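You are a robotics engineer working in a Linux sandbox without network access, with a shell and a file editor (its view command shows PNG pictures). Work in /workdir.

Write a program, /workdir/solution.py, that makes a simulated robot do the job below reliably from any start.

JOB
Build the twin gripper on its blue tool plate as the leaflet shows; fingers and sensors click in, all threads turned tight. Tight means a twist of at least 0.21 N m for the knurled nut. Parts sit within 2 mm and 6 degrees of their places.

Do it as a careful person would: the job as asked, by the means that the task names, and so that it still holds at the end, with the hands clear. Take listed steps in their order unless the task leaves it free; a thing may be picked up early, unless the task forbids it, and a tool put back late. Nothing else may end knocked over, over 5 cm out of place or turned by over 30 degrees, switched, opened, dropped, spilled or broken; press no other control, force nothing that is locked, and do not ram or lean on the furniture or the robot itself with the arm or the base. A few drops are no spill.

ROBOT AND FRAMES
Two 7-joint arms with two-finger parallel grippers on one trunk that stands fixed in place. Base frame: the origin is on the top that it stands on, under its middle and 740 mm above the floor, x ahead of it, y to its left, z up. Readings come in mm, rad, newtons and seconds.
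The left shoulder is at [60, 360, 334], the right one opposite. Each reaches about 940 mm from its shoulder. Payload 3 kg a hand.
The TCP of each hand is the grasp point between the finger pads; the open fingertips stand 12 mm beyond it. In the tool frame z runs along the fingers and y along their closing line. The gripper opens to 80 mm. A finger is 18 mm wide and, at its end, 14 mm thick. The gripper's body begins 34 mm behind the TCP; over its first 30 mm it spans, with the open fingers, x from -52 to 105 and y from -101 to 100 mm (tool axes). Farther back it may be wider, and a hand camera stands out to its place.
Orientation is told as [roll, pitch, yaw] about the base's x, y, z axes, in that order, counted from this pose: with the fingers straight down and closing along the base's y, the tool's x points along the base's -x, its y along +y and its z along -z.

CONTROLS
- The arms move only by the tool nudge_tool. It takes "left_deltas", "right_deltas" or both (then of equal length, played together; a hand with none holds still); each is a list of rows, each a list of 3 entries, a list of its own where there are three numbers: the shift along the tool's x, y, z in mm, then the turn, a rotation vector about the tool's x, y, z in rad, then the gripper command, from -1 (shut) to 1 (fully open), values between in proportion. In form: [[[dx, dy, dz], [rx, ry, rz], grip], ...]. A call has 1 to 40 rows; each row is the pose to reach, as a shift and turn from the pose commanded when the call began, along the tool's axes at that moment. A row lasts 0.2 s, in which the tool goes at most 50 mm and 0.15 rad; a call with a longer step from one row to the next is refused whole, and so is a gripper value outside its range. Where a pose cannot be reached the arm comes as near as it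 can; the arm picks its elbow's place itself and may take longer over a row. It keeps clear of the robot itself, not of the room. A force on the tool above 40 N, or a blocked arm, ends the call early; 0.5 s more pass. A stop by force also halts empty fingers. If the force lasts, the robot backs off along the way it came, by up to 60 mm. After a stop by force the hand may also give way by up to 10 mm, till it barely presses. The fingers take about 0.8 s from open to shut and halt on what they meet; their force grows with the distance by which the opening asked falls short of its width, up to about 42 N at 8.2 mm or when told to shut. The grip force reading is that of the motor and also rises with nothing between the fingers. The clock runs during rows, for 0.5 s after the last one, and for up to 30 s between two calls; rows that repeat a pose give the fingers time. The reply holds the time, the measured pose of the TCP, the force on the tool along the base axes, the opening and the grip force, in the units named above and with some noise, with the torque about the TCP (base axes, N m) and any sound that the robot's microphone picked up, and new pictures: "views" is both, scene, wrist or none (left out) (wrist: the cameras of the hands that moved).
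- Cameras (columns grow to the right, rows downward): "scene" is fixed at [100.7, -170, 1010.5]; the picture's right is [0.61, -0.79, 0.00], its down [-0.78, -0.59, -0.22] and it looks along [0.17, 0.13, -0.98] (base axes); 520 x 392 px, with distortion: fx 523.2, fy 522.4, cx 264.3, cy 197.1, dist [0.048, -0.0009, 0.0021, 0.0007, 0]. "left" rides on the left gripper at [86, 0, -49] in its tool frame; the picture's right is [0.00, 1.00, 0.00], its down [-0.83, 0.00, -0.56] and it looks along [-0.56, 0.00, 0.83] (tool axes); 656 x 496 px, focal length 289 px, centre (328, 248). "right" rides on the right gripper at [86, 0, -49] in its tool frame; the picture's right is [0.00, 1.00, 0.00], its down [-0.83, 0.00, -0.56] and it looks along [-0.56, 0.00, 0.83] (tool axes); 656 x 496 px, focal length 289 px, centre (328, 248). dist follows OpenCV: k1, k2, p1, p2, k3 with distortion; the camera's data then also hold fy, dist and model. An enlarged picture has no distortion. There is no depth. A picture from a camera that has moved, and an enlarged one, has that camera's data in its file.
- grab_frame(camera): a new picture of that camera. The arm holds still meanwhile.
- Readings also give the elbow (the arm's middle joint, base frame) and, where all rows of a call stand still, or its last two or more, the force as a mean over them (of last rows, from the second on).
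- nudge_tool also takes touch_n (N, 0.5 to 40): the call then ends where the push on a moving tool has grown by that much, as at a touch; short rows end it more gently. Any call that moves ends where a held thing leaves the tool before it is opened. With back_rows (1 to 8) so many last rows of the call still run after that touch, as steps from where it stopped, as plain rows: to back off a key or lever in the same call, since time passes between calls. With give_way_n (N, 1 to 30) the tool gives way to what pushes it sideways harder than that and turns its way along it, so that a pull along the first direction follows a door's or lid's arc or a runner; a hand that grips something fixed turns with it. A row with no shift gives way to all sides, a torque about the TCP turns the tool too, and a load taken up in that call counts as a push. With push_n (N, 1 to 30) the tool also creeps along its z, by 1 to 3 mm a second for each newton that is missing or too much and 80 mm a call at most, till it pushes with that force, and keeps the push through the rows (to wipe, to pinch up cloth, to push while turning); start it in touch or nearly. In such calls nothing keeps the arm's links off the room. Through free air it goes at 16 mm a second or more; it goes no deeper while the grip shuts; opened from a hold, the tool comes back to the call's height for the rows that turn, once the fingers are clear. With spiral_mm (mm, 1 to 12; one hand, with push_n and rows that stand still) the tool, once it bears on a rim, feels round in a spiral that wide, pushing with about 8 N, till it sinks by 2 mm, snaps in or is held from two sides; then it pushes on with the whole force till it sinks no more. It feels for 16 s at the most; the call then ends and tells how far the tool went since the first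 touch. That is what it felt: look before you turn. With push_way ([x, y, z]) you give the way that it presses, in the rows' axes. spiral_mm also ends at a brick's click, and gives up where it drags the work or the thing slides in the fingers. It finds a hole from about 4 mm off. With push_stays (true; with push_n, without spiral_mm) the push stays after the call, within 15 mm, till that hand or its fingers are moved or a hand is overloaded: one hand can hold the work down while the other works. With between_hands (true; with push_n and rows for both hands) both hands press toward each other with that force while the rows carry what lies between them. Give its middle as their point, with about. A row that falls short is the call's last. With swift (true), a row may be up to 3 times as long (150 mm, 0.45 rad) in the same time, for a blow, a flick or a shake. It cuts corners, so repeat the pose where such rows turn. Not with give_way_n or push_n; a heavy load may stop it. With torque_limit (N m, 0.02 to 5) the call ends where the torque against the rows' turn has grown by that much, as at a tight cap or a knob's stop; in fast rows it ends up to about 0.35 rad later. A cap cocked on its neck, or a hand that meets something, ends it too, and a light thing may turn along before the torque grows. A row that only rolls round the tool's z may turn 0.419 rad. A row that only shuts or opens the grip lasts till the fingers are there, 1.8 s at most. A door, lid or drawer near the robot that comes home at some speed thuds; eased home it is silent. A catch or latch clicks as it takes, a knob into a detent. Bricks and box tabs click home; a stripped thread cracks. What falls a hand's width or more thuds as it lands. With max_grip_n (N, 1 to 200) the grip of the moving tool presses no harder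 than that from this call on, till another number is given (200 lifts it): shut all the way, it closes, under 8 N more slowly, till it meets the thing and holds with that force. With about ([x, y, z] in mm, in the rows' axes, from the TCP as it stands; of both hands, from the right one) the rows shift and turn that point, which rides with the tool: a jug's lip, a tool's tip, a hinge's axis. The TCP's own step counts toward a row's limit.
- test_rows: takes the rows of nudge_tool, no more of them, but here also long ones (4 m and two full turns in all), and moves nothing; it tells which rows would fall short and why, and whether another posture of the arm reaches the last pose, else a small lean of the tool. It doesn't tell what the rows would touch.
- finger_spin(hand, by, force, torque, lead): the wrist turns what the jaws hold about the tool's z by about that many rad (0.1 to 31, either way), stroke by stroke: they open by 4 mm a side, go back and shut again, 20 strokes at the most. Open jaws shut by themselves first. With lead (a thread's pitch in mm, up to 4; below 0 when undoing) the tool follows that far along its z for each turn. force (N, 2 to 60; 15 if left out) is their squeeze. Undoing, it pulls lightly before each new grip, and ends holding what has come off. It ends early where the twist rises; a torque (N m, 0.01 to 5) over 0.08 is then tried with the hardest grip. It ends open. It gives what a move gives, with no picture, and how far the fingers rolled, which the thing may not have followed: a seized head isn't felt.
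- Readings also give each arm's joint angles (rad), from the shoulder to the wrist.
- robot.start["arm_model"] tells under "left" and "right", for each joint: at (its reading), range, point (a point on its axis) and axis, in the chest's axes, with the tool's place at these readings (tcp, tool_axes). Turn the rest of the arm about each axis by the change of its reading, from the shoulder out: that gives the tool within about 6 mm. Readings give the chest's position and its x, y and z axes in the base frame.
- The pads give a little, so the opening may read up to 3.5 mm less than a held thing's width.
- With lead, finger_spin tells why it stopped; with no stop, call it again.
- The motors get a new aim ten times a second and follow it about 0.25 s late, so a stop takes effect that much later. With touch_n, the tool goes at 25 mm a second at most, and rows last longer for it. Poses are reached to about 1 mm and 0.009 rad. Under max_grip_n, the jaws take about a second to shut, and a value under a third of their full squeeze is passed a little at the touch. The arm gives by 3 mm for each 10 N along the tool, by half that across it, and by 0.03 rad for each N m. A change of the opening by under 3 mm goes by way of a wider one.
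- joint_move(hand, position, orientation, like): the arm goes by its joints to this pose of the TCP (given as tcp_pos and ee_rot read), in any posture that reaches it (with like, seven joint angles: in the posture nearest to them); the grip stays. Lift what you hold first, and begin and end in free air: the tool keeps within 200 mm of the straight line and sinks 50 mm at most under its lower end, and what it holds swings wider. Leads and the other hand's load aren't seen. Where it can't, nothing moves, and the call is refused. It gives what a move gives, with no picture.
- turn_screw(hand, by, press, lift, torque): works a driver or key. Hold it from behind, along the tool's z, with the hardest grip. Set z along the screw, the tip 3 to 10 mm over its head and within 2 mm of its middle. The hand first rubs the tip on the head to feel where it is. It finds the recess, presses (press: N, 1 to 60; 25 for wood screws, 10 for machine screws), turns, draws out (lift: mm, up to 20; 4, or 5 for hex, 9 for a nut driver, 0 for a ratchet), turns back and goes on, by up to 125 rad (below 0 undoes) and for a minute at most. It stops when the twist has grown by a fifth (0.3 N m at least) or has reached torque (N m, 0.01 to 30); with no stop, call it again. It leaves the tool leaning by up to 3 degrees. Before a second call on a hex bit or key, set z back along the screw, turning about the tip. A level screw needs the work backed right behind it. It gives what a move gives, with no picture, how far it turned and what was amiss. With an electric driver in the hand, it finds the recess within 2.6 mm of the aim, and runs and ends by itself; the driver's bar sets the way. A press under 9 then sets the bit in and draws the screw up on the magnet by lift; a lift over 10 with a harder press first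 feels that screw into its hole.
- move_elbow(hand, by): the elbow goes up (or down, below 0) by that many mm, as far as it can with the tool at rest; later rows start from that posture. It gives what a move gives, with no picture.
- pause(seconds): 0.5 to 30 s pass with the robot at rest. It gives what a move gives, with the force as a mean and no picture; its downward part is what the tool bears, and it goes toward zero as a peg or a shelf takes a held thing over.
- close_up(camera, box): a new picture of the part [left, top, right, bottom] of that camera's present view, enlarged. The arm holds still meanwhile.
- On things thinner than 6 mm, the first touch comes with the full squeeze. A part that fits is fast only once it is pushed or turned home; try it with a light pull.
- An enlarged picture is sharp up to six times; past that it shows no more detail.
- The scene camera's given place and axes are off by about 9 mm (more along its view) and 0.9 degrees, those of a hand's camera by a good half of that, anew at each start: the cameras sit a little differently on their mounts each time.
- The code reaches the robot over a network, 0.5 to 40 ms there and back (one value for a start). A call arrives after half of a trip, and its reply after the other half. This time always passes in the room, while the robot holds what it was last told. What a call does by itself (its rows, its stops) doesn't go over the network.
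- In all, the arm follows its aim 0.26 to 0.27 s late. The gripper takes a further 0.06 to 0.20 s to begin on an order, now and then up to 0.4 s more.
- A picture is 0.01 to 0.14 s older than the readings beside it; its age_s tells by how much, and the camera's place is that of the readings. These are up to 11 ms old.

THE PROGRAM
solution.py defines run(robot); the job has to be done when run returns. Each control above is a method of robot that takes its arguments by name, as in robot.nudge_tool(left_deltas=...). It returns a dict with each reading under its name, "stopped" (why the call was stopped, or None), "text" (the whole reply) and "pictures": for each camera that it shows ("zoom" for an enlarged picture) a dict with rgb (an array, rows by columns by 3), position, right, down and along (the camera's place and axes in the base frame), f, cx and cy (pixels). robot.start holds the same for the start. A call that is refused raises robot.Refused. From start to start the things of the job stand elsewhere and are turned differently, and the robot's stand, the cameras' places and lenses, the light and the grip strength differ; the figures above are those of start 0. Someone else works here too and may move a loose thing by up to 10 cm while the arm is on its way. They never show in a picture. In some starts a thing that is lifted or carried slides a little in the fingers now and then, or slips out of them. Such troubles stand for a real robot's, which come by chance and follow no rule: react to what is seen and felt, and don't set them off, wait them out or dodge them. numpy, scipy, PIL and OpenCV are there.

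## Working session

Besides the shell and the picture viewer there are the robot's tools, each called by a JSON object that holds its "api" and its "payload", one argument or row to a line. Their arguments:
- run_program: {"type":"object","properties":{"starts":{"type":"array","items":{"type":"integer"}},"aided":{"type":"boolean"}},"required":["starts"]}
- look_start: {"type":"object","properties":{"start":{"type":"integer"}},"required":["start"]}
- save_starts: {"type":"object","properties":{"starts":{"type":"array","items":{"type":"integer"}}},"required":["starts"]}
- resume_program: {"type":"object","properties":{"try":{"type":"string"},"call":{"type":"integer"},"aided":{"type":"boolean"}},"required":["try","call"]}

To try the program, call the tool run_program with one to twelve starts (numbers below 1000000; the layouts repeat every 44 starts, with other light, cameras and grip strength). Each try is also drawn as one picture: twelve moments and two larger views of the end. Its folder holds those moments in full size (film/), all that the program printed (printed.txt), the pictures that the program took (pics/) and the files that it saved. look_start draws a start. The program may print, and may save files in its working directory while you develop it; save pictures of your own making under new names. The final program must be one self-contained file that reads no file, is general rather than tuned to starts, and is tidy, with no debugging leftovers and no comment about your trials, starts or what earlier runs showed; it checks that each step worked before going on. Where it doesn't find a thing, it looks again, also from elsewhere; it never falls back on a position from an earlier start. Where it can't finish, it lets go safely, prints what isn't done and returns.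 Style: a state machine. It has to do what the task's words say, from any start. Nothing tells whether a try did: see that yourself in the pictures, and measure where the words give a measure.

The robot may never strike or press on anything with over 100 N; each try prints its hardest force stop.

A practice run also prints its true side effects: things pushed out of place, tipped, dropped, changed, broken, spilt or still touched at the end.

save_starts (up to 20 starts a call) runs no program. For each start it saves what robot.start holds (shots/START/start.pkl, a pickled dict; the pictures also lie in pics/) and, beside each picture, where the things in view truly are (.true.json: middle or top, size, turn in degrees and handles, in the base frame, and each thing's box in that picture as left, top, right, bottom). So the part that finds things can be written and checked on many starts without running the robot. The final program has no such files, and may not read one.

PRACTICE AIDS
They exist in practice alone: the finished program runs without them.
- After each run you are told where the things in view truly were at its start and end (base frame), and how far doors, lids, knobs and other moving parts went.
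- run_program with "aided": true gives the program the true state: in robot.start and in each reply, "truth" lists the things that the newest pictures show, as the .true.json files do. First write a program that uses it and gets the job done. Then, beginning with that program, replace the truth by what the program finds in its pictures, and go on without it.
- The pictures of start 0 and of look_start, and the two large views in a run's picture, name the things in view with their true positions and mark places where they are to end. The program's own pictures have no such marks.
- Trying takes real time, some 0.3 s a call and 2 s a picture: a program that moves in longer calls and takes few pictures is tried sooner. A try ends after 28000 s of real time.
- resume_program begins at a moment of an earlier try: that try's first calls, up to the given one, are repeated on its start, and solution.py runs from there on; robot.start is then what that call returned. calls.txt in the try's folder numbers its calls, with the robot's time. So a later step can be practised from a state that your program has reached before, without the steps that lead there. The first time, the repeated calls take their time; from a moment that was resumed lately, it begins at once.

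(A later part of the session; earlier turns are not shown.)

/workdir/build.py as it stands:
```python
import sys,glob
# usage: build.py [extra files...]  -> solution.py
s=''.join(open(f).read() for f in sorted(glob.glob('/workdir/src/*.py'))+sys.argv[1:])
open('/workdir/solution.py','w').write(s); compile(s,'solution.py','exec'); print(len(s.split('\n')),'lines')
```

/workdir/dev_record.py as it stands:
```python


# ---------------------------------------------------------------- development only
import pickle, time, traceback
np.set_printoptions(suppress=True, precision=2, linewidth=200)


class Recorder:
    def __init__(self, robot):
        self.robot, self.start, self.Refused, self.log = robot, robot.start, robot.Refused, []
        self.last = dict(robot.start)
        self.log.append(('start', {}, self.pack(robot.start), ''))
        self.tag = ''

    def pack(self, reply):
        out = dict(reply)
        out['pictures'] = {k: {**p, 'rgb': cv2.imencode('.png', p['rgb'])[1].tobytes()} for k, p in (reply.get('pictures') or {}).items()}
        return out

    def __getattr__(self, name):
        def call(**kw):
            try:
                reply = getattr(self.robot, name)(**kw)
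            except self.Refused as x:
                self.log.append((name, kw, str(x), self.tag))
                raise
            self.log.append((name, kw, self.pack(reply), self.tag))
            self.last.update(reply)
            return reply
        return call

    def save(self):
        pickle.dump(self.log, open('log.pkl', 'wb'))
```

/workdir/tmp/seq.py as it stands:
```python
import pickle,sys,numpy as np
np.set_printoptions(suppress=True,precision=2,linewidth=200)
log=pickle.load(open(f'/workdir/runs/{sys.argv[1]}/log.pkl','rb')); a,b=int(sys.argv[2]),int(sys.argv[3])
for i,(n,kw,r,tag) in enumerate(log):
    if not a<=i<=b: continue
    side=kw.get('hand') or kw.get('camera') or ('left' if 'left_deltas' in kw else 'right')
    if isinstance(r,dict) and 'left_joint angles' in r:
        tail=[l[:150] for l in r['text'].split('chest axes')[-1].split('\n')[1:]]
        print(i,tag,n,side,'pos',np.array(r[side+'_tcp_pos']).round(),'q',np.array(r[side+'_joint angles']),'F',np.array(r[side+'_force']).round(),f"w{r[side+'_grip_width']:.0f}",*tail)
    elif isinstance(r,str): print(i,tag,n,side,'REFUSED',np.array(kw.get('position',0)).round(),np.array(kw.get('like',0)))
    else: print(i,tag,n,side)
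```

```bash
cd /workdir/runs; for s in 5 24; do n=$(grep -n 'set_down: the' 026_start$s/log.txt | head -1 | cut -d: -f1); sed -n "$((n-8)),$((n))p" 026_start$s/log.txt | cut -c1-200; grep PLAN 026_start$s/log.txt | grep bush | cut -c1-180 | tail -5; done; python ../tmp/seq.py 026_start5 136 146 | cut -c1-170; python ../tmp/seq.py 026_start24 186 195 | cut -c1-170
```

```text
== choose call 133 t=227 real=310 cpu=46
   PLAN left centring bush at [449. 296.   6.] up0.0 lean 68 w12 open 25 m0.21 q[-0.1  0.2  0.2  2.6  0.5  0.7 -2.5] -> [474. 210.] m0.62 stroke 0 cpu 3
== approach call 133 t=227 real=314 cpu=48
== grip call 136 t=233 real=319 cpu=48
== deliver call 141 t=241 real=324 cpu=48
== set_down call 144 t=249 real=331 cpu=48
      hold [-0.4 -0.5 -0.5  0.  -0.  -0. ] s=0.86 true-est [ 0.  -0.3  0.5] tilt 164
   mv#145  part-place [-1.5 -0.7 10.7] F [-0.1 -0.2 -0.6] w0.0 sq19 row 4 (left): the held thing left the tool; the co
   !! set_down: the centring bush is not in the fingers
   PLAN right centring bush at [472. 254.   6.] up0.0 lean 68 w12 open 25 m0.26 q[ 1.1  0.8 -0.2  1.6  0.8  0.5 -1.2] -> [390. 298.] m0.62 stroke 0 cpu 3
   PLAN left centring bush at [472. 254.   6.] up0.0 lean 68 w12 open 25 m0.20 q[ 1.7  0.6 -1.2  2.5  0.4  0.6  1.7] -> [390. 298.] m0.62 stroke 0 cpu 2
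   PLAN right centring bush at [391. 297.  10.] up1.0 lean 0 w12 open 25 m0.70 q[ 1.1  0.9 -0.   1.4  0.   0.9 -0.7] -> the centring bush on the right m0.42 stroke 0 cpu 1
   PLAN right centring bush at [391. 297.  10.] up1.0 lean 0 w12 open 25 m0.63 q[ 0.7  0.9  0.5  1.3 -0.5  1.  -0.8] -> the centring bush on the right m0.42 stroke 0 cpu 1
   PLAN left centring bush at [391. 297.  10.] up1.0 lean 0 w12 open 25 m0.50 q[ 0.2 -0.1  0.   2.9  0.   0.3 -0.1] -> the centring bush on the right m0.42 stroke 0 cpu 1
== choose call 181 t=308 real=322 cpu=58
   PLAN left centring bush at [495. 265.   6.] up0.0 lean 68 w12 open 25 m0.17 q[ 1.3  0.3 -1.   2.7 -0.6  0.1  1.7] -> [440. 176.] m0.62 stroke 0 cpu 4
== approach call 181 t=308 real=327 cpu=61
== grip call 185 t=318 real=333 cpu=61
== deliver call 190 t=325 real=339 cpu=61
== set_down call 193 t=332 real=345 cpu=61
      hold [ 0.  -0.3  0.   0.   0.  -0. ] s=0.79 true-est [ 0.2  0.5 -0.5] tilt 15
   mv#194  part-place [-0.9  1.   9.9] F [0.4 0.1 0.5] w0.0 sq32 
   !! set_down: the centring bush is not in the fingers
   PLAN right centring bush at [495. 265.   6.] up0.0 lean 68 w12 open 25 m0.19 q[ 0.7  0.8  0.3  1.6 -0.7  0.4  0.7] -> [440. 176.] m0.62 stroke 0 cpu 4
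   PLAN left centring bush at [495. 265.   6.] up0.0 lean 68 w12 open 25 m0.17 q[ 1.3  0.3 -1.   2.7 -0.6  0.1  1.7] -> [440. 176.] m0.62 stroke 0 cpu 4
   PLAN left centring bush at [440. 229.   6.] up0.0 lean 68 w12 open 25 m0.25 q[-0.1  0.1  0.4  2.7  1.   0.4 -2.2] -> [442. 132.] m0.62 stroke 0 cpu 3
   PLAN left centring bush at [442. 132.  10.] up1.0 lean 0 w12 open 25 m0.69 q[ 0.5  0.2  0.   2.6  0.   0.4 -0.2] -> the centring bush on the right m0.42 stroke 0 cpu 1
   PLAN left centring bush at [355. -53.  20.] up1.0 lean 0 w12 open 25 m0.51 q[ 0.9  0.3  0.   2.4  0.   0.5 -0.9] -> the centring bush on the right m0.42 stroke 0 cpu 1
136 grip nudge_tool left pos [456. 304.  68.] q [-0.06  0.24  0.13  2.56  0.57  0.61 -2.56] F [-1. -0. -1.] w25
137 grip nudge_tool left pos [455. 304.  17.] q [-0.12  0.4   0.19  2.52  0.6   0.48 -2.62] F [-0. -0. -0.] w25
138 grip nudge_tool left pos [455. 304.  17.] q [-0.12  0.4   0.19  2.52  0.6   0.48 -2.62] F [ 1.  1. -0.] w11
139 grip nudge_tool left pos [455. 305.  27.] q [-0.12  0.37  0.18  2.54  0.59  0.51 -2.61] F [-0.  0.  0.] w11
140 grip nudge_tool left pos [455. 305.  92.] q [-0.12  0.17  0.17  2.58  0.52  0.66 -2.51] F [-0. -0. -1.] w11
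141 deliver joint_move left pos [454. 304. 140.] q [-0.12  0.02  0.16  2.59  0.48  0.78 -2.45] F [-0.  1. -1.] w11
142 deliver joint_move left pos [474. 216. 140.] q [-0.28  0.15  0.35  2.55  1.26  0.91  0.57] F [-0. -1.  0.] w11
143 deliver joint_move left pos [474. 215.  98.] q [-0.33  0.29  0.41  2.52  1.31  0.83  0.48] F [ 0. -0.  0.] w11
144 set_down grab_frame left
145 set_down nudge_tool left pos [472. 214.  33.] q [-0.31  0.5   0.39  2.44  1.35  0.75  0.34] F [-0. -0. -1.] w0 stopped in row 4 (left hand): the held thing left the t
146 recover pause right pos [ 468. -749.  318.] q [ 0.69  0.18 -1.48  2.1   0.15  0.94 -0.76] F [-1.  1.  0.] w25
186 grip nudge_tool left pos [486. 257.  17.] q [ 1.09  0.6  -0.76  2.61 -0.46 -0.07  1.69] F [-0. -1.  0.] w25
187 grip nudge_tool left pos [486. 257.  17.] q [ 1.09  0.6  -0.76  2.61 -0.46 -0.07  1.69] F [ 0.  0. -0.] w11
188 grip nudge_tool left pos [488. 257.  26.] q [ 1.11  0.57 -0.78  2.62 -0.46 -0.05  1.68] F [0. 0. 0.] w11
189 grip nudge_tool left pos [487. 256.  92.] q [ 1.29  0.34 -1.    2.67 -0.56  0.13  1.66] F [-0.  0.  0.] w11
190 deliver joint_move left pos [487. 257. 190.] q [ 1.5  -0.31 -1.23  2.62 -1.08  0.73  1.9 ] F [-0.  1. -0.] w11
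191 deliver joint_move left pos [440. 181. 140.] q [-0.13  0.08  0.31  2.64  1.4   0.88  0.55] F [ 0.  0. -1.] w11
192 deliver joint_move left pos [440. 181.  98.] q [-0.24  0.23  0.42  2.6   1.44  0.81  0.43] F [ 0. -0. -0.] w11
193 set_down grab_frame left
194 set_down nudge_tool left pos [439. 182.  33.] q [-0.22  0.46  0.39  2.51  1.51  0.73  0.26] F [0. 0. 0.] w0
195 recover pause right pos [ 468. -750.  318.] q [ 0.67  0.19 -1.46  2.09  0.17  0.95 -0.78] F [-0.  0.  0.] w25
```

```bash
cd /workdir; python build.py dev_record.py dev_log.py
```

```text
2381 lines
```

{"api": "run_program", "payload": {
  "starts": [89,95,104,109,118,126,130,92,100,129],
  "aided": true
}}

```text
start 89: the program ran to its end; ended at 1317 s after 601 calls; force stops 0; side effects: none; picture: runs/028_start89/film.png
truly, at the start (base frame, mm): tool plate middle [181.0, -67.0, 14.0], turned -167.0 degrees; centring bush middle [372.0, -27.0, 10.0], turned -81.0 degrees; gripper body middle [434.0, -188.0, 29.0], turned -25.0 degrees; centring bush middle [453.0, -81.0, 10.0], turned -94.0 degrees; gripper body middle [310.0, 202.0, 29.0], turned -180.0 degrees; knurled nut middle [272.0, -276.0, 8.0], turned 65.0 degrees; vee finger middle [213.0, -226.0, 27.0], turned -156.0 degrees; flat finger middle [295.0, -403.0, 27.0], turned -130.0 degrees; sleeve sensor middle [106.0, -196.0, 29.0], turned -134.0 degrees; knurled nut middle [412.0, 5.0, 8.0], turned -74.0 degrees; vee finger middle [224.0, -300.0, 8.0], turned -69.0 degrees; flat finger middle [429.0, -304.0, 27.0], turned 107.0 degrees; sleeve sensor middle [340.0, -217.0, 29.0], turned -121.0 degrees; leaflet middle [620.0, -120.0, 133.0], turned -90.0 degrees; copper sleeve middle [337.0, 285.0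, 39.0], turned 90.0 degrees
truly, at the end (base frame, mm): tool plate middle [185.0, -38.0, 14.0], turned 175.0 degrees; gripper body middle [237.0, -27.0, 41.0], turned 176.0 degrees; gripper body middle [134.0, -18.0, 41.0], turned 175.0 degrees; knurled nut middle [136.0, 9.0, 28.0], turned -17.0 degrees; vee finger middle [248.0, -55.0, 88.0], turned 176.0 degrees; flat finger middle [223.0, -53.0, 88.0], turned 175.0 degrees; sleeve sensor middle [129.0, -80.0, 33.0], turned 101.0 degrees; knurled nut middle [240.0, 0.0, 28.0], turned -109.0 degrees; vee finger middle [144.0, -46.0, 88.0], turned 175.0 degrees; flat finger middle [119.0, -44.0, 88.0], turned 175.0 degrees; sleeve sensor middle [233.0, -89.0, 33.0], turned 69.0 degrees; guide bridge middle [440.0, 530.0, 19.0], turned -90.0 degrees; leaflet middle [624.0, 530.0, 133.0], turned -90.0 degrees
filled 12 moves 23 troubles 3 real=2004 cpu=364

start 95: the program ran to its end; ended at 951 s after 466 calls; force stops 0; side effects: none; picture: runs/028_start95/film.png
truly, at the start (base frame, mm): tool plate middle [190.0, 154.0, 14.0], turned -18.0 degrees; centring bush middle [364.0, -15.0, 10.0], turned 164.0 degrees; gripper body middle [437.0, 246.0, 29.0], turned 110.0 degrees; gripper body middle [204.0, 324.0, 29.0], turned -49.0 degrees; knurled nut middle [208.0, -76.0, 8.0], turned 86.0 degrees; vee finger middle [200.0, -253.0, 8.0], turned -93.0 degrees; flat finger middle [322.0, 73.0, 27.0], turned 52.0 degrees; sleeve sensor middle [273.0, -56.0, 29.0], turned 173.0 degrees; knurled nut middle [420.0, -192.0, 8.0], turned -83.0 degrees; vee finger middle [372.0, -292.0, 27.0], turned -58.0 degrees; flat finger middle [313.0, -392.0, 27.0], turned -36.0 degrees;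 sleeve sensor middle [402.0, -240.0, 29.0], turned 18.0 degrees; leaflet middle [624.0, -60.0, 133.0], turned -90.0 degrees
truly, at the end (base frame, mm): tool plate middle [217.0, 156.0, 14.0], turned -16.0 degrees; gripper body middle [263.0, 127.0, 41.0], turned -16.0 degrees; gripper body middle [163.0, 157.0, 41.0], turned -16.0 degrees; knurled nut middle [155.0, 131.0, 28.0], turned 132.0 degrees; vee finger middle [258.0, 157.0, 88.0], turned -16.0 degrees; flat finger middle [282.0, 150.0, 88.0], turned -17.0 degrees; sleeve sensor middle [280.0, 187.0, 33.0], turned -39.0 degrees; knurled nut middle [255.0, 102.0, 28.0], turned -151.0 degrees; vee finger middle [159.0, 186.0, 88.0], turned -18.0 degrees; flat finger middle [183.0, 179.0, 88.0], turned -17.0 degrees; sleeve sensor middle [180.0, 216.0, 33.0], turned -134.0 degrees; guide bridge middle [440.0, 630.0, 19.0], turned -90.0 degrees; leaflet middle [624.0, 630.0, 133.0], turned -90.0 degrees; aluminium sleeve middle [337.0, 425.0, 39.0], turned 90.0 degrees; copper sleeve middle [293.0, 425.0, 39.0], turned 90.0 degrees; copper sleeve middle [337.0, 385.0, 39.0], turned 90.0 degrees
filled 12 moves 16 troubles 0 real=1359 cpu=155

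start 104: the program ran to its end; ended at 898 s after 468 calls; force stops 0; side effects: none; picture: runs/028_start104/film.png
truly, at the start (base frame, mm): tool plate middle [302.0, -119.0, 14.0], turned 167.0 degrees; gripper body middle [342.0, 155.0, 29.0], turned -110.0 degrees; gripper body middle [303.0, 22.0, 29.0], turned 25.0 degrees; knurled nut middle [404.0, 261.0, 8.0], turned -95.0 degrees; vee finger middle [234.0, 44.0, 27.0], turned 20.0 degrees; flat finger middle [500.0, -383.0, 27.0], turned 65.0 degrees; sleeve sensor middle [219.0, -328.0, 8.0], turned 101.0 degrees; knurled nut middle [457.0, 136.0, 8.0], turned 103.0 degrees; vee finger middle [237.0, 90.0, 27.0], turned -133.0 degrees; flat finger middle [430.0, -200.0, 27.0], turned 94.0 degrees; sleeve sensor middle [152.0, -182.0, 29.0], turned -55.0 degrees; leaflet middle [607.0, -28.0, 133.0], turned -93.0 degrees
truly, at the end (base frame, mm): tool plate middle [291.0, -126.0, 14.0], turned 168.0 degrees; gripper body middle [344.0, -123.0, 41.0], turned 168.0 degrees; gripper body middle [243.0, -101.0, 41.0], turned 168.0 degrees; knurled nut middle [351.0, -96.0, 28.0], turned -178.0 degrees; vee finger middle [249.0, -130.0, 88.0], turned 168.0 degrees; flat finger middle [327.0, -146.0, 88.0], turned 168.0 degrees; sleeve sensor middle [333.0, -183.0, 33.0], turned 73.0 degrees; knurled nut middle [249.0, -75.0, 28.0], turned -28.0 degrees; vee finger middle [351.0, -151.0, 88.0], turned 168.0 degrees; flat finger middle [225.0, -125.0, 88.0], turned 169.0 degrees; sleeve sensor middle [231.0, -162.0, 33.0], turned 158.0 degrees; guide bridge middle [440.0, 630.0, 19.0], turned -90.0 degrees; leaflet middle [623.0, 630.0, 133.0], turned -90.0 degrees; aluminium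 sleeve middle [337.0, 425.0, 39.0], turned 90.0 degrees; copper sleeve middle [293.0, 425.0, 39.0], turned 90.0 degrees; copper sleeve middle [337.0, 385.0, 39.0], turned 90.0 degrees
filled 12 moves 14 troubles 0 real=1297 cpu=114

start 109: the program ran to its end; ended at 952 s after 488 calls; force stops 0; side effects: none; picture: runs/028_start109/film.png
truly, at the start (base frame, mm): tool plate middle [252.0, -93.0, 14.0], turned -90.0 degrees; gripper body middle [122.0, -185.0, 29.0], turned -10.0 degrees; centring bush middle [403.0, -118.0, 10.0], turned 117.0 degrees; gripper body middle [384.0, 190.0, 29.0], turned 94.0 degrees; knurled nut middle [428.0, -57.0, 8.0], turned 93.0 degrees; vee finger middle [405.0, -394.0, 27.0], turned 107.0 degrees; flat finger middle [140.0, -98.0, 27.0], turned 10.0 degrees; sleeve sensor middle [143.0, -222.0, 8.0], turned -33.0 degrees; knurled nut middle [231.0, -238.0, 8.0], turned -109.0 degrees; vee finger middle [187.0, -233.0, 8.0], turned 155.0 degrees; sleeve sensor middle [402.0, -189.0, 29.0], turned 86.0 degrees; leaflet middle [574.0, -110.0, 133.0], turned -90.0 degrees
truly, at the end (base frame, mm): tool plate middle [234.0, -82.0, 14.0], turned -94.0 degrees; gripper body middle [216.0, -133.0, 41.0], turned -94.0 degrees; gripper body middle [222.0, -29.0, 41.0], turned -94.0 degrees; knurled nut middle [195.0, -27.0, 28.0], turned -133.0 degrees; vee finger middle [249.0, -18.0, 88.0], turned -94.0 degrees; flat finger middle [242.0, -147.0, 88.0], turned -93.0 degrees; sleeve sensor middle [277.0, -137.0, 33.0], turned 105.0 degrees; knurled nut middle [189.0, -131.0, 28.0], turned -77.0 degrees; vee finger middle [243.0, -122.0, 88.0], turned -94.0 degrees; flat finger middle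 [248.0, -43.0, 88.0], turned -93.0 degrees; sleeve sensor middle [284.0, -33.0, 33.0], turned -128.0 degrees; leaflet middle [573.0, 580.0, 133.0], turned -90.0 degrees; guide bridge middle [390.0, 580.0, 19.0], turned -90.0 degrees; aluminium sleeve middle [287.0, 375.0, 39.0], turned 90.0 degrees
filled 12 moves 15 troubles 0 real=1305 cpu=131

start 118: the program ran to its end; ended at 978 s after 471 calls; force stops 0; side effects: none; picture: runs/028_start118/film.png
truly, at the start (base frame, mm): tool plate middle [211.0, -41.0, 14.0], turned 123.0 degrees; centring bush middle [281.0, 177.0, 10.0], turned -153.0 degrees; gripper body middle [218.0, 163.0, 29.0], turned -5.0 degrees; centring bush middle [346.0, -14.0, 10.0], turned -170.0 degrees; gripper body middle [403.0, 36.0, 29.0], turned -12.0 degrees; knurled nut middle [376.0, -78.0, 8.0], turned 9.0 degrees; vee finger middle [82.0, -231.0, 27.0], turned 6.0 degrees; flat finger middle [124.0, -225.0, 27.0], turned -139.0 degrees; sleeve sensor middle [156.0, -265.0, 8.0], turned 135.0 degrees; knurled nut middle [398.0, -178.0, 8.0], turned -135.0 degrees; vee finger middle [346.0, -214.0, 27.0], turned -167.0 degrees; flat finger middle [184.0, -361.0, 8.0], turned 88.0 degrees; sleeve sensor middle [381.0, -128.0, 29.0], turned -24.0 degrees; leaflet middle [574.0, -60.0, 133.0], turned -90.0 degrees
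truly, at the end (base frame, mm): tool plate middle [204.0, -37.0, 14.0], turned 123.0 degrees; gripper body middle [189.0, 14.0, 41.0], turned 123.0 degrees; gripper body middle [246.0, -72.0, 41.0], turned 123.0 degrees; knurled nut middle [211.0, 29.0, 28.0], turned -104.0 degrees; vee finger middle [82.0, -231.0, 27.0], turned 6.0 degrees; flat finger middle [159.0, 10.0, 88.0], turned 124.0 degrees; sleeve sensor middle [194.0, -107.0, 33.0], turned -27.0 degrees; knurled nut middle [268.0, -58.0, 28.0], turned 66.0 degrees; vee finger middle [230.0, -97.0, 88.0], turned 124.0 degrees; flat finger middle [175.0, -373.0, 8.0], turned 51.0 degrees; sleeve sensor middle [136.0, -20.0, 33.0], turned -51.0 degrees; aluminium sleeve middle [287.0, 425.0, 39.0], turned 90.0 degrees; copper sleeve middle [243.0, 425.0, 39.0], turned 90.0 degrees; copper sleeve middle [287.0, 385.0, 39.0], turned 90.0 degrees
filled 10 moves 15 troubles 1 real=1431 cpu=255

start 126: the program ran to its end; ended at 724 s after 369 calls; force stops 0; side effects: none; picture: runs/028_start126/film.png
truly, at the start (base frame, mm): tool plate middle [239.0, -34.0, 14.0], turned 14.0 degrees; centring bush middle [322.0, -145.0, 10.0], turned -82.0 degrees; gripper body middle [379.0, -207.0, 29.0], turned 109.0 degrees; centring bush middle [222.0, 157.0, 10.0], turned 93.0 degrees; gripper body middle [373.0, 170.0, 29.0], turned -161.0 degrees; knurled nut middle [421.0, -12.0, 8.0], turned 112.0 degrees; vee finger middle [444.0, -103.0, 27.0], turned -49.0 degrees; flat finger middle [374.0, -329.0, 27.0], turned -114.0 degrees; sleeve sensor middle [203.0, -386.0, 29.0], turned -173.0 degrees; knurled nut middle [114.0, 208.0, 8.0], turned 121.0 degrees; vee finger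 middle [77.0, -201.0, 8.0], turned -172.0 degrees; flat finger middle [124.0, -210.0, 27.0], turned 73.0 degrees; sleeve sensor middle [269.0, -151.0, 29.0], turned -40.0 degrees; leaflet middle [574.0, -60.0, 133.0], turned -90.0 degrees; copper sleeve middle [287.0, 385.0, 39.0], turned 90.0 degrees
truly, at the end (base frame, mm): tool plate middle [236.0, -32.0, 14.0], turned 12.0 degrees; gripper body middle [290.0, -36.0, 41.0], turned 12.0 degrees; gripper body middle [189.0, -57.0, 41.0], turned 12.0 degrees; knurled nut middle [194.0, -84.0, 28.0], turned 6.0 degrees; vee finger middle [444.0, -103.0, 27.0], turned -49.0 degrees; flat finger middle [374.0, -329.0, 27.0], turned -114.0 degrees; sleeve sensor middle [203.0, -386.0, 29.0], turned -173.0 degrees; knurled nut middle [71.0, 291.0, 8.0], turned 155.0 degrees; vee finger middle [77.0, -201.0, 8.0], turned -172.0 degrees; flat finger middle [124.0, -210.0, 27.0], turned 73.0 degrees; sleeve sensor middle [269.0, -151.0, 29.0], turned -40.0 degrees; leaflet middle [574.0, 630.0, 133.0], turned -90.0 degrees; guide bridge middle [390.0, 630.0, 19.0], turned -90.0 degrees; aluminium sleeve middle [287.0, 425.0, 39.0], turned 90.0 degrees; copper sleeve middle [243.0, 425.0, 39.0], turned 90.0 degrees; copper sleeve middle [287.0, 385.0, 39.0], turned 90.0 degrees
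filled 5 moves 6 troubles 1 real=933 cpu=127

start 130: the program ran to its end; ended at 1209 s after 619 calls; force stops 0; side effects: none; picture: runs/028_start130/film.png
truly, at the start (base frame, mm): tool plate middle [327.0, 9.0, 14.0], turned -110.0 degrees; centring bush middle [248.0, -178.0, 10.0], turned -107.0 degrees; gripper body middle [153.0, 198.0, 29.0], turned 151.0 degrees; centring bush middle [102.0, -71.0, 10.0], turned -21.0 degrees; gripper body middle [297.0, 203.0, 29.0], turned 31.0 degrees; knurled nut middle [466.0, -125.0, 8.0], turned 110.0 degrees; vee finger middle [223.0, -291.0, 8.0], turned 121.0 degrees; flat finger middle [445.0, -189.0, 27.0], turned -113.0 degrees; sleeve sensor middle [391.0, -175.0, 29.0], turned 76.0 degrees; knurled nut middle [170.0, -135.0, 8.0], turned -115.0 degrees; vee finger middle [172.0, -368.0, 27.0], turned 34.0 degrees; flat finger middle [255.0, -427.0, 27.0], turned 91.0 degrees; sleeve sensor middle [130.0, -228.0, 29.0], turned 3.0 degrees; leaflet middle [611.0, -76.0, 133.0], turned -92.0 degrees
truly, at the end (base frame, mm): tool plate middle [328.0, 5.0, 14.0], turned -107.0 degrees; gripper body middle [298.0, -41.0, 41.0], turned -106.0 degrees; gripper body middle [328.0, 59.0, 41.0], turned -107.0 degrees; knurled nut middle [272.0, -33.0, 28.0], turned -160.0 degrees; vee finger middle [358.0, 63.0, 88.0], turned -107.0 degrees; flat finger middle [321.0, -60.0, 88.0], turned -107.0 degrees; sleeve sensor middle [388.0, 41.0, 33.0], turned -76.0 degrees; knurled nut middle [302.0, 67.0, 28.0], turned 124.0 degrees; vee finger middle [172.0, -368.0, 27.0], turned 34.0 degrees; flat finger middle [351.0, 39.0, 88.0], turned -107.0 degrees; sleeve sensor middle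 [358.0, -58.0, 33.0], turned -74.0 degrees; guide bridge middle [440.0, 630.0, 19.0], turned -90.0 degrees; leaflet middle [623.0, 630.0, 133.0], turned -90.0 degrees; aluminium sleeve middle [337.0, 425.0, 39.0], turned 90.0 degrees; copper sleeve middle [337.0, 385.0, 39.0], turned 90.0 degrees; aluminium sleeve middle [293.0, 385.0, 39.0], turned 90.0 degrees
filled 11 moves 21 troubles 3 real=1670 cpu=186

start 92: the program ran to its end; ended at 1345 s after 620 calls; force stops 0; side effects: none; picture: runs/028_start92/film.png
truly, at the start (base frame, mm): tool plate middle [265.0, -222.0, 14.0], turned -115.0 degrees; centring bush middle [422.0, -189.0, 10.0], turned 149.0 degrees; gripper body middle [259.0, -65.0, 29.0], turned 89.0 degrees; centring bush middle [478.0, -252.0, 10.0], turned 27.0 degrees; gripper body middle [111.0, -23.0, 29.0], turned 132.0 degrees; knurled nut middle [416.0, -451.0, 8.0], turned 38.0 degrees; vee finger middle [272.0, -356.0, 27.0], turned -97.0 degrees; sleeve sensor middle [459.0, -580.0, 29.0], turned -180.0 degrees; knurled nut middle [465.0, -8.0, 8.0], turned -3.0 degrees; vee finger middle [270.0, -535.0, 34.0], turned 13.0 degrees; flat finger middle [417.0, -282.0, 27.0], turned -124.0 degrees; sleeve sensor middle [210.0, -543.0, 29.0], turned -155.0 degrees; leaflet middle [613.0, -349.0, 133.0], turned -88.0 degrees; copper sleeve middle [337.0, 185.0, 39.0], turned 90.0 degrees
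truly, at the end (base frame, mm): tool plate middle [280.0, -186.0, 14.0], turned -119.0 degrees; gripper body middle [292.0, -133.0, 41.0], turned -119.0 degrees; gripper body middle [242.0, -224.0, 41.0], turned -119.0 degrees; knurled nut middle [218.0, -212.0, 28.0], turned -132.0 degrees; vee finger middle [271.0, -226.0, 88.0], turned -119.0 degrees; flat finger middle [259.0, -248.0, 88.0], turned -119.0 degrees; sleeve sensor middle [346.0, -164.0, 33.0], turned -44.0 degrees; knurled nut middle [268.0, -121.0, 28.0], turned 179.0 degrees; vee finger middle [321.0, -135.0, 88.0], turned -118.0 degrees; flat finger middle [309.0, -157.0, 89.0], turned -117.0 degrees; sleeve sensor middle [296.0, -255.0, 33.0], turned -94.0 degrees
filled 12 moves 22 troubles 2 real=2084 cpu=465

start 100: the program ran to its end; ended at 855 s after 440 calls; force stops 0; side effects: none; picture: runs/028_start100/film.png
truly, at the start (base frame, mm): tool plate middle [347.0, -25.0, 14.0], turned 103.0 degrees; centring bush middle [156.0, -66.0, 10.0], turned -153.0 degrees; gripper body middle [404.0, 175.0, 29.0], turned 53.0 degrees; centring bush middle [192.0, -210.0, 10.0], turned -24.0 degrees; gripper body middle [200.0, 85.0, 29.0], turned 35.0 degrees; knurled nut middle [172.0, 199.0, 8.0], turned -131.0 degrees; vee finger middle [335.0, -158.0, 27.0], turned -57.0 degrees; flat finger middle [404.0, -407.0, 27.0], turned 2.0 degrees; sleeve sensor middle [342.0, -243.0, 36.0], turned 26.0 degrees; knurled nut middle [220.0, 2.0, 8.0], turned -125.0 degrees; vee finger middle [392.0, -203.0, 27.0], turned -63.0 degrees; flat finger middle [137.0, -233.0, 27.0], turned -68.0 degrees; sleeve sensor middle [405.0, -367.0, 29.0], turned -85.0 degrees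; leaflet middle [598.0, 40.0, 133.0], turned -94.0 degrees
truly, at the end (base frame, mm): tool plate middle [345.0, -21.0, 14.0], turned 102.0 degrees; gripper body middle [349.0, 33.0, 41.0], turned 102.0 degrees; gripper body middle [371.0, -69.0, 41.0], turned 102.0 degrees; knurled nut middle [375.0, 39.0, 28.0], turned 62.0 degrees; vee finger middle [326.0, 15.0, 88.0], turned 102.0 degrees; flat finger middle [342.0, -62.0, 88.0], turned 103.0 degrees; sleeve sensor middle [310.0, -82.0, 33.0], turned 144.0 degrees; knurled nut middle [397.0, -63.0, 28.0], turned 158.0 degrees; vee finger middle [347.0, -87.0, 88.0], turned 102.0 degrees; flat finger middle [320.0, 39.0, 88.0], turned 102.0 degrees; sleeve sensor middle [288.0, 20.0, 33.0], turned -148.0 degrees
filled 12 moves 14 troubles 1 real=1210 cpu=105

start 129: the program ran to its end; ended at 404 s after 221 calls; force stops 0; side effects: none; picture: runs/028_start129/film.png
truly, at the start (base frame, mm): tool plate middle [198.0, -157.0, 14.0], turned 93.0 degrees; centring bush middle [321.0, -93.0, 10.0], turned -153.0 degrees; gripper body middle [205.0, 77.0, 29.0], turned 173.0 degrees; centring bush middle [285.0, -32.0, 10.0], turned 21.0 degrees; gripper body middle [426.0, 174.0, 29.0], turned 12.0 degrees; knurled nut middle [216.0, -296.0, 8.0], turned -176.0 degrees; vee finger middle [461.0, -418.0, 27.0], turned -126.0 degrees; flat finger middle [442.0, -122.0, 27.0], turned 131.0 degrees; sleeve sensor middle [311.0, -225.0, 29.0], turned -20.0 degrees; knurled nut middle [373.0, -186.0, 8.0], turned -25.0 degrees; vee finger middle [432.0, -377.0, 27.0], turned 154.0 degrees; flat finger middle [258.0, -423.0, 31.0], turned 57.0 degrees; sleeve sensor middle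 [379.0, -320.0, 29.0], turned -39.0 degrees; leaflet middle [619.0, -166.0, 133.0], turned -89.0 degrees
truly, at the end (base frame, mm): tool plate middle [198.0, -157.0, 14.0], turned 92.0 degrees; centring bush middle [188.0, -209.0, 13.0], turned -75.0 degrees; gripper body middle [205.0, 77.0, 29.0], turned 173.0 degrees; centring bush middle [208.0, -98.0, 22.0], turned -114.0 degrees; gripper body middle [426.0, 174.0, 29.0], turned 12.0 degrees; knurled nut middle [216.0, -296.0, 8.0], turned -176.0 degrees; vee finger middle [461.0, -418.0, 27.0], turned -126.0 degrees; flat finger middle [442.0, -122.0, 27.0], turned 131.0 degrees; sleeve sensor middle [311.0, -225.0, 29.0], turned -20.0 degrees; knurled nut middle [373.0, -186.0, 8.0], turned -25.0 degrees; vee finger middle [432.0, -377.0, 27.0], turned 154.0 degrees; flat finger middle [258.0, -423.0, 31.0], turned 57.0 degrees; sleeve sensor middle [379.0, -320.0, 29.0], turned -39.0 degrees; guide bridge middle [440.0, 530.0, 19.0], turned -90.0 degrees; leaflet middle [623.0, 530.0, 133.0], turned -90.0 degrees
filled 1 moves 2 troubles 1 real=605 cpu=94
```

```bash
cd /workdir/runs; for s in 118 126 129 130 89 92 100; do echo "## $s"; grep -E '!!|LOST' 028_start$s/log.txt | grep -v 'not done' | cut -c1-140; done; for s in 129 126; do echo "## $s"; n=$(grep -n '!!' 028_start$s/log.txt | head -1 | cut -d: -f1); sed -n "$((n-8)),\$p" 028_start$s/log.txt | grep -v 'not done' | cut -c1-210 | head -50; done
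```

```text
## 118
   LOST gripper body [218. 163.  29.] true [179.0, 190.0, 29.0] tilt 0
   LOST flat finger [ 185. -361.    8.] true [175.0, -373.0, 8.0] tilt 90
   !! grip: the fingers did not get the flat finger
## 126
   LOST knurled nut [114. 208.   8.] true [71.0, 291.0, 8.0] tilt 0
   !! grip: the fingers did not get the knurled nut
## 129
   !! deliver: stopped (left hand): the held thing left the tool; the commanded pose is now the measured one
## 130
   LOST gripper body [297. 204.  29.] true [283.0, 294.0, 29.0] tilt 0
   !! deliver: the flat finger is not in the fingers
   !! insert: the vee finger does not go in
   !! insert: the vee finger does not go in
## 89
   !! deliver: stopped (left hand): the held thing left the tool; the commanded pose is now the measured one
   !! set_down: the vee finger is not in the fingers
   !! insert: the vee finger does not go in
## 92
   LOST centring bush [ 421. -189.   10.] true [386.0, -234.0, 10.0] tilt 0
   !! grip: the fingers did not get the centring bush
   !! deliver: the knurled nut is not in the fingers
   LOST vee finger [ 260. -552.   29.] true [270.0, -535.0, 34.0] tilt 0
## 100
   !! deliver: stopped (left hand): the held thing left the tool; the commanded pose is now the measured one
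## 129
== check call 78 t=168 real=325 cpu=43
      plate d [1.1 0.3] -0.3 r=0.92
      seated centring bush dz -0.76 r=0.70 true [3.0, 22.0] yaw -75.0 off 1
== choose call 79 t=168 real=326 cpu=43
   PLAN left centring bush at [284. -32.  10.] up1.0 lean 0 w12 open 25 m0.59 q[ 1.1  0.2  0.   2.6 -0.   0.4 -0.8] -> the centring bush on the right m0.38 stroke 0 cpu 4
== approach call 79 t=168 real=330 cpu=47
== grip call 83 t=178 real=339 cpu=47
== deliver call 88 t=186 real=346 cpu=47
   !! deliver: stopped (left hand): the held thing left the tool; the commanded pose is now the measured one
== recover call 90 t=191 real=351 cpu=48
== choose call 91 t=192 real=352 cpu=48
== find call 91 t=192 real=352 cpu=48
      seated centring bush dz -1.69 r=0.20 true [12.0, 31.0] yaw -114.0 off 25
   stock plate0.92 nut0.90 nut0.86 sensor0.85 sensor0.83 body0.83 vee0.83 body0.82 vee0.80 flat0.75 flat0.90 stand0.92 stand0.84 missing ['centring bush']
== confirm call 98 t=203 real=376 cpu=51
== choose call 98 t=203 real=376 cpu=51
== find call 98 t=203 real=376 cpu=51
      seated centring bush dz 1.45 r=0.06 true [12.0, 31.0] yaw -114.0 off 25
   stock plate0.92 nut0.90 nut0.86 sensor0.85 sensor0.83 body0.83 vee0.83 body0.82 vee0.80 flat0.75 flat0.90 stand0.92 stand0.84 missing ['centring bush']
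== confirm call 122 t=238 real=428 cpu=60
== choose call 122 t=238 real=428 cpu=60
== find call 122 t=238 real=428 cpu=60
      seated centring bush dz -1.58 r=0.14 true [12.0, 31.0] yaw -114.0 off 25
   stock plate0.92 nut0.90 nut0.86 sensor0.85 sensor0.83 body0.83 vee0.83 body0.82 vee0.80 flat0.75 flat0.90 stand0.92 stand0.84 missing ['centring bush']
== confirm call 146 t=278 real=482 cpu=69
== choose call 146 t=278 real=482 cpu=69
== find call 146 t=278 real=482 cpu=69
      seated centring bush dz -0.02 r=0.09 true [12.0, 31.0] yaw -114.0 off 25
   stock plate0.92 nut0.90 nut0.86 sensor0.85 sensor0.83 body0.83 vee0.83 body0.82 vee0.80 flat0.75 flat0.90 stand0.92 stand0.84 missing ['centring bush']
== confirm call 171 t=316 real=528 cpu=77
== choose call 171 t=316 real=528 cpu=77
== find call 171 t=316 real=528 cpu=77
      seated centring bush dz 0.05 r=0.09 true [12.0, 31.0] yaw -114.0 off 25
   stock plate0.92 nut0.90 nut0.86 sensor0.85 sensor0.83 body0.83 vee0.83 body0.82 vee0.80 flat0.75 flat0.90 stand0.92 stand0.84 missing ['centring bush']
== confirm call 196 t=355 real=566 cpu=86
== choose call 196 t=355 real=566 cpu=86
== find call 196 t=355 real=566 cpu=86
      seated centring bush dz 0.60 r=0.06 true [12.0, 31.0] yaw -114.0 off 25
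   stock plate0.92 nut0.90 nut0.86 sensor0.85 sensor0.83 body0.83 vee0.83 body0.82 vee0.80 flat0.75 flat0.90 stand0.92 stand0.84 missing ['centring bush']
== confirm call 220 t=394 real=600 cpu=94
== choose call 220 t=394 real=600 cpu=94
== find call 220 t=394 real=600 cpu=94
   stock plate0.92 nut0.90 nut0.86 sensor0.85 sensor0.83 body0.83 vee0.83 body0.82 vee0.80 flat0.75 flat0.90 stand0.92 stand0.84 missing ['centring bush']
== give_up call 220 t=394 real=600 cpu=94
== finish call 220 t=394 real=600 cpu=94
## 126
== check call 193 t=402 real=645 cpu=69
      plate d [-0.2  0.4] 0.0 r=0.90
      seated knurled nut dz 0.39 r=0.89 true [20.0, 36.0] yaw 6.0 off 0
== choose call 194 t=402 real=646 cpu=69
   PLAN right knurled nut at [114. 208.   8.] up1.0 lean 0 w28 open 41 m0.28 q[ 0.9  0.5  0.5  2.1 -0.4  0.6 -0.6] -> the knurled nut on the right m0.36 stroke 60 cpu 1
== approach call 194 t=402 real=647 cpu=70
== grip call 200 t=414 real=656 cpu=71
   LOST knurled nut [114. 208.   8.] true [71.0, 291.0, 8.0] tilt 0
   !! grip: the fingers did not get the knurled nut
== recover call 203 t=420 real=658 cpu=71
== choose call 205 t=422 real=660 cpu=71
== find call 205 t=422 real=660 cpu=71
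      seated knurled nut dz 1.86 r=0.06 true [20.0, 36.0] yaw 6.0 off 104
   stock plate0.90 sensor0.86 sensor0.86 flat0.81 flat0.80 vee0.76 vee0.83 nut0.57 stand0.92 stand0.92 missing []
== confirm call 215 t=443 real=677 cpu=75
      seated knurled nut dz 0.00 r=0.00 true [20.0, 36.0] yaw 6.0 off 104
   stock plate0.90 sensor0.86 sensor0.86 flat0.81 flat0.80 vee0.76 vee0.83 stand0.92 stand0.92 missing ['knurled nut']
== confirm call 224 t=465 real=694 cpu=79
== choose call 224 t=465 real=694 cpu=79
== find call 224 t=465 real=694 cpu=79
      seated knurled nut dz -3.09 r=0.57 true [20.0, 36.0] yaw 6.0 off 104
   stock plate0.90 sensor0.86 sensor0.86 flat0.81 flat0.80 vee0.76 vee0.83 nut0.70 stand0.92 stand0.92 missing []
== confirm call 241 t=498 real=726 cpu=89
      seated knurled nut dz 0.00 r=0.00 true [20.0, 36.0] yaw 6.0 off 104
   stock plate0.90 sensor0.86 sensor0.86 flat0.81 flat0.80 vee0.76 vee0.83 stand0.92 stand0.92 missing ['knurled nut']
== confirm call 247 t=516 real=739 cpu=91
== choose call 247 t=516 real=739 cpu=91
== find call 247 t=516 real=739 cpu=91
      seated knurled nut dz -0.07 r=0.36 true [20.0, 36.0] yaw 6.0 off 104
   stock plate0.90 sensor0.86 sensor0.86 flat0.81 flat0.80 vee0.76 vee0.83 nut0.64 stand0.92 stand0.92 missing []
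== confirm call 272 t=550 real=777 cpu=100
      seated knurled nut dz 0.00 r=0.00 true [20.0, 36.0] yaw 6.0 off 104
   stock plate0.90 sensor0.86 sensor0.86 flat0.81 flat0.80 vee0.76 vee0.83 stand0.92 stand0.92 missing ['knurled nut']
== confirm call 281 t=575 real=794 cpu=101
== choose call 281 t=575 real=794 cpu=101
== find call 281 t=575 real=794 cpu=101
      seated knurled nut dz -1.83 r=0.50 true [20.0, 36.0] yaw 6.0 off 104
   stock plate0.90 sensor0.86 sensor0.86 flat0.81 flat0.80 vee0.76 vee0.83 stand0.92 stand0.92 missing ['knurled nut']
== confirm call 305 t=608 real=830 cpu=110
== choose call 305 t=608 real=830 cpu=110
== find call 305 t=608 real=830 cpu=110
      seated knurled nut dz -1.98 r=0.41 true [20.0, 36.0] yaw 6.0 off 104
   stock plate0.90 sensor0.86 sensor0.86 flat0.81 flat0.80 vee0.76 vee0.83 nut0.66 stand0.92 stand0.92 missing []
== confirm call 330 t=652 real=871 cpu=117
      seated knurled nut dz 0.00 r=0.00 true [20.0, 36.0] yaw 6.0 off 104
   stock plate0.90 sensor0.86 sensor0.86 flat0.81 flat0.80 vee0.76 vee0.83 stand0.92 stand0.92 missing ['knurled nut']
== confirm call 340 t=678 real=889 cpu=118
== choose call 340 t=678 real=889 cpu=118
== find call 340 t=678 real=889 cpu=118
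      seated knurled nut dz -1.58 r=0.44 true [20.0, 36.0] yaw 6.0 off 104
```

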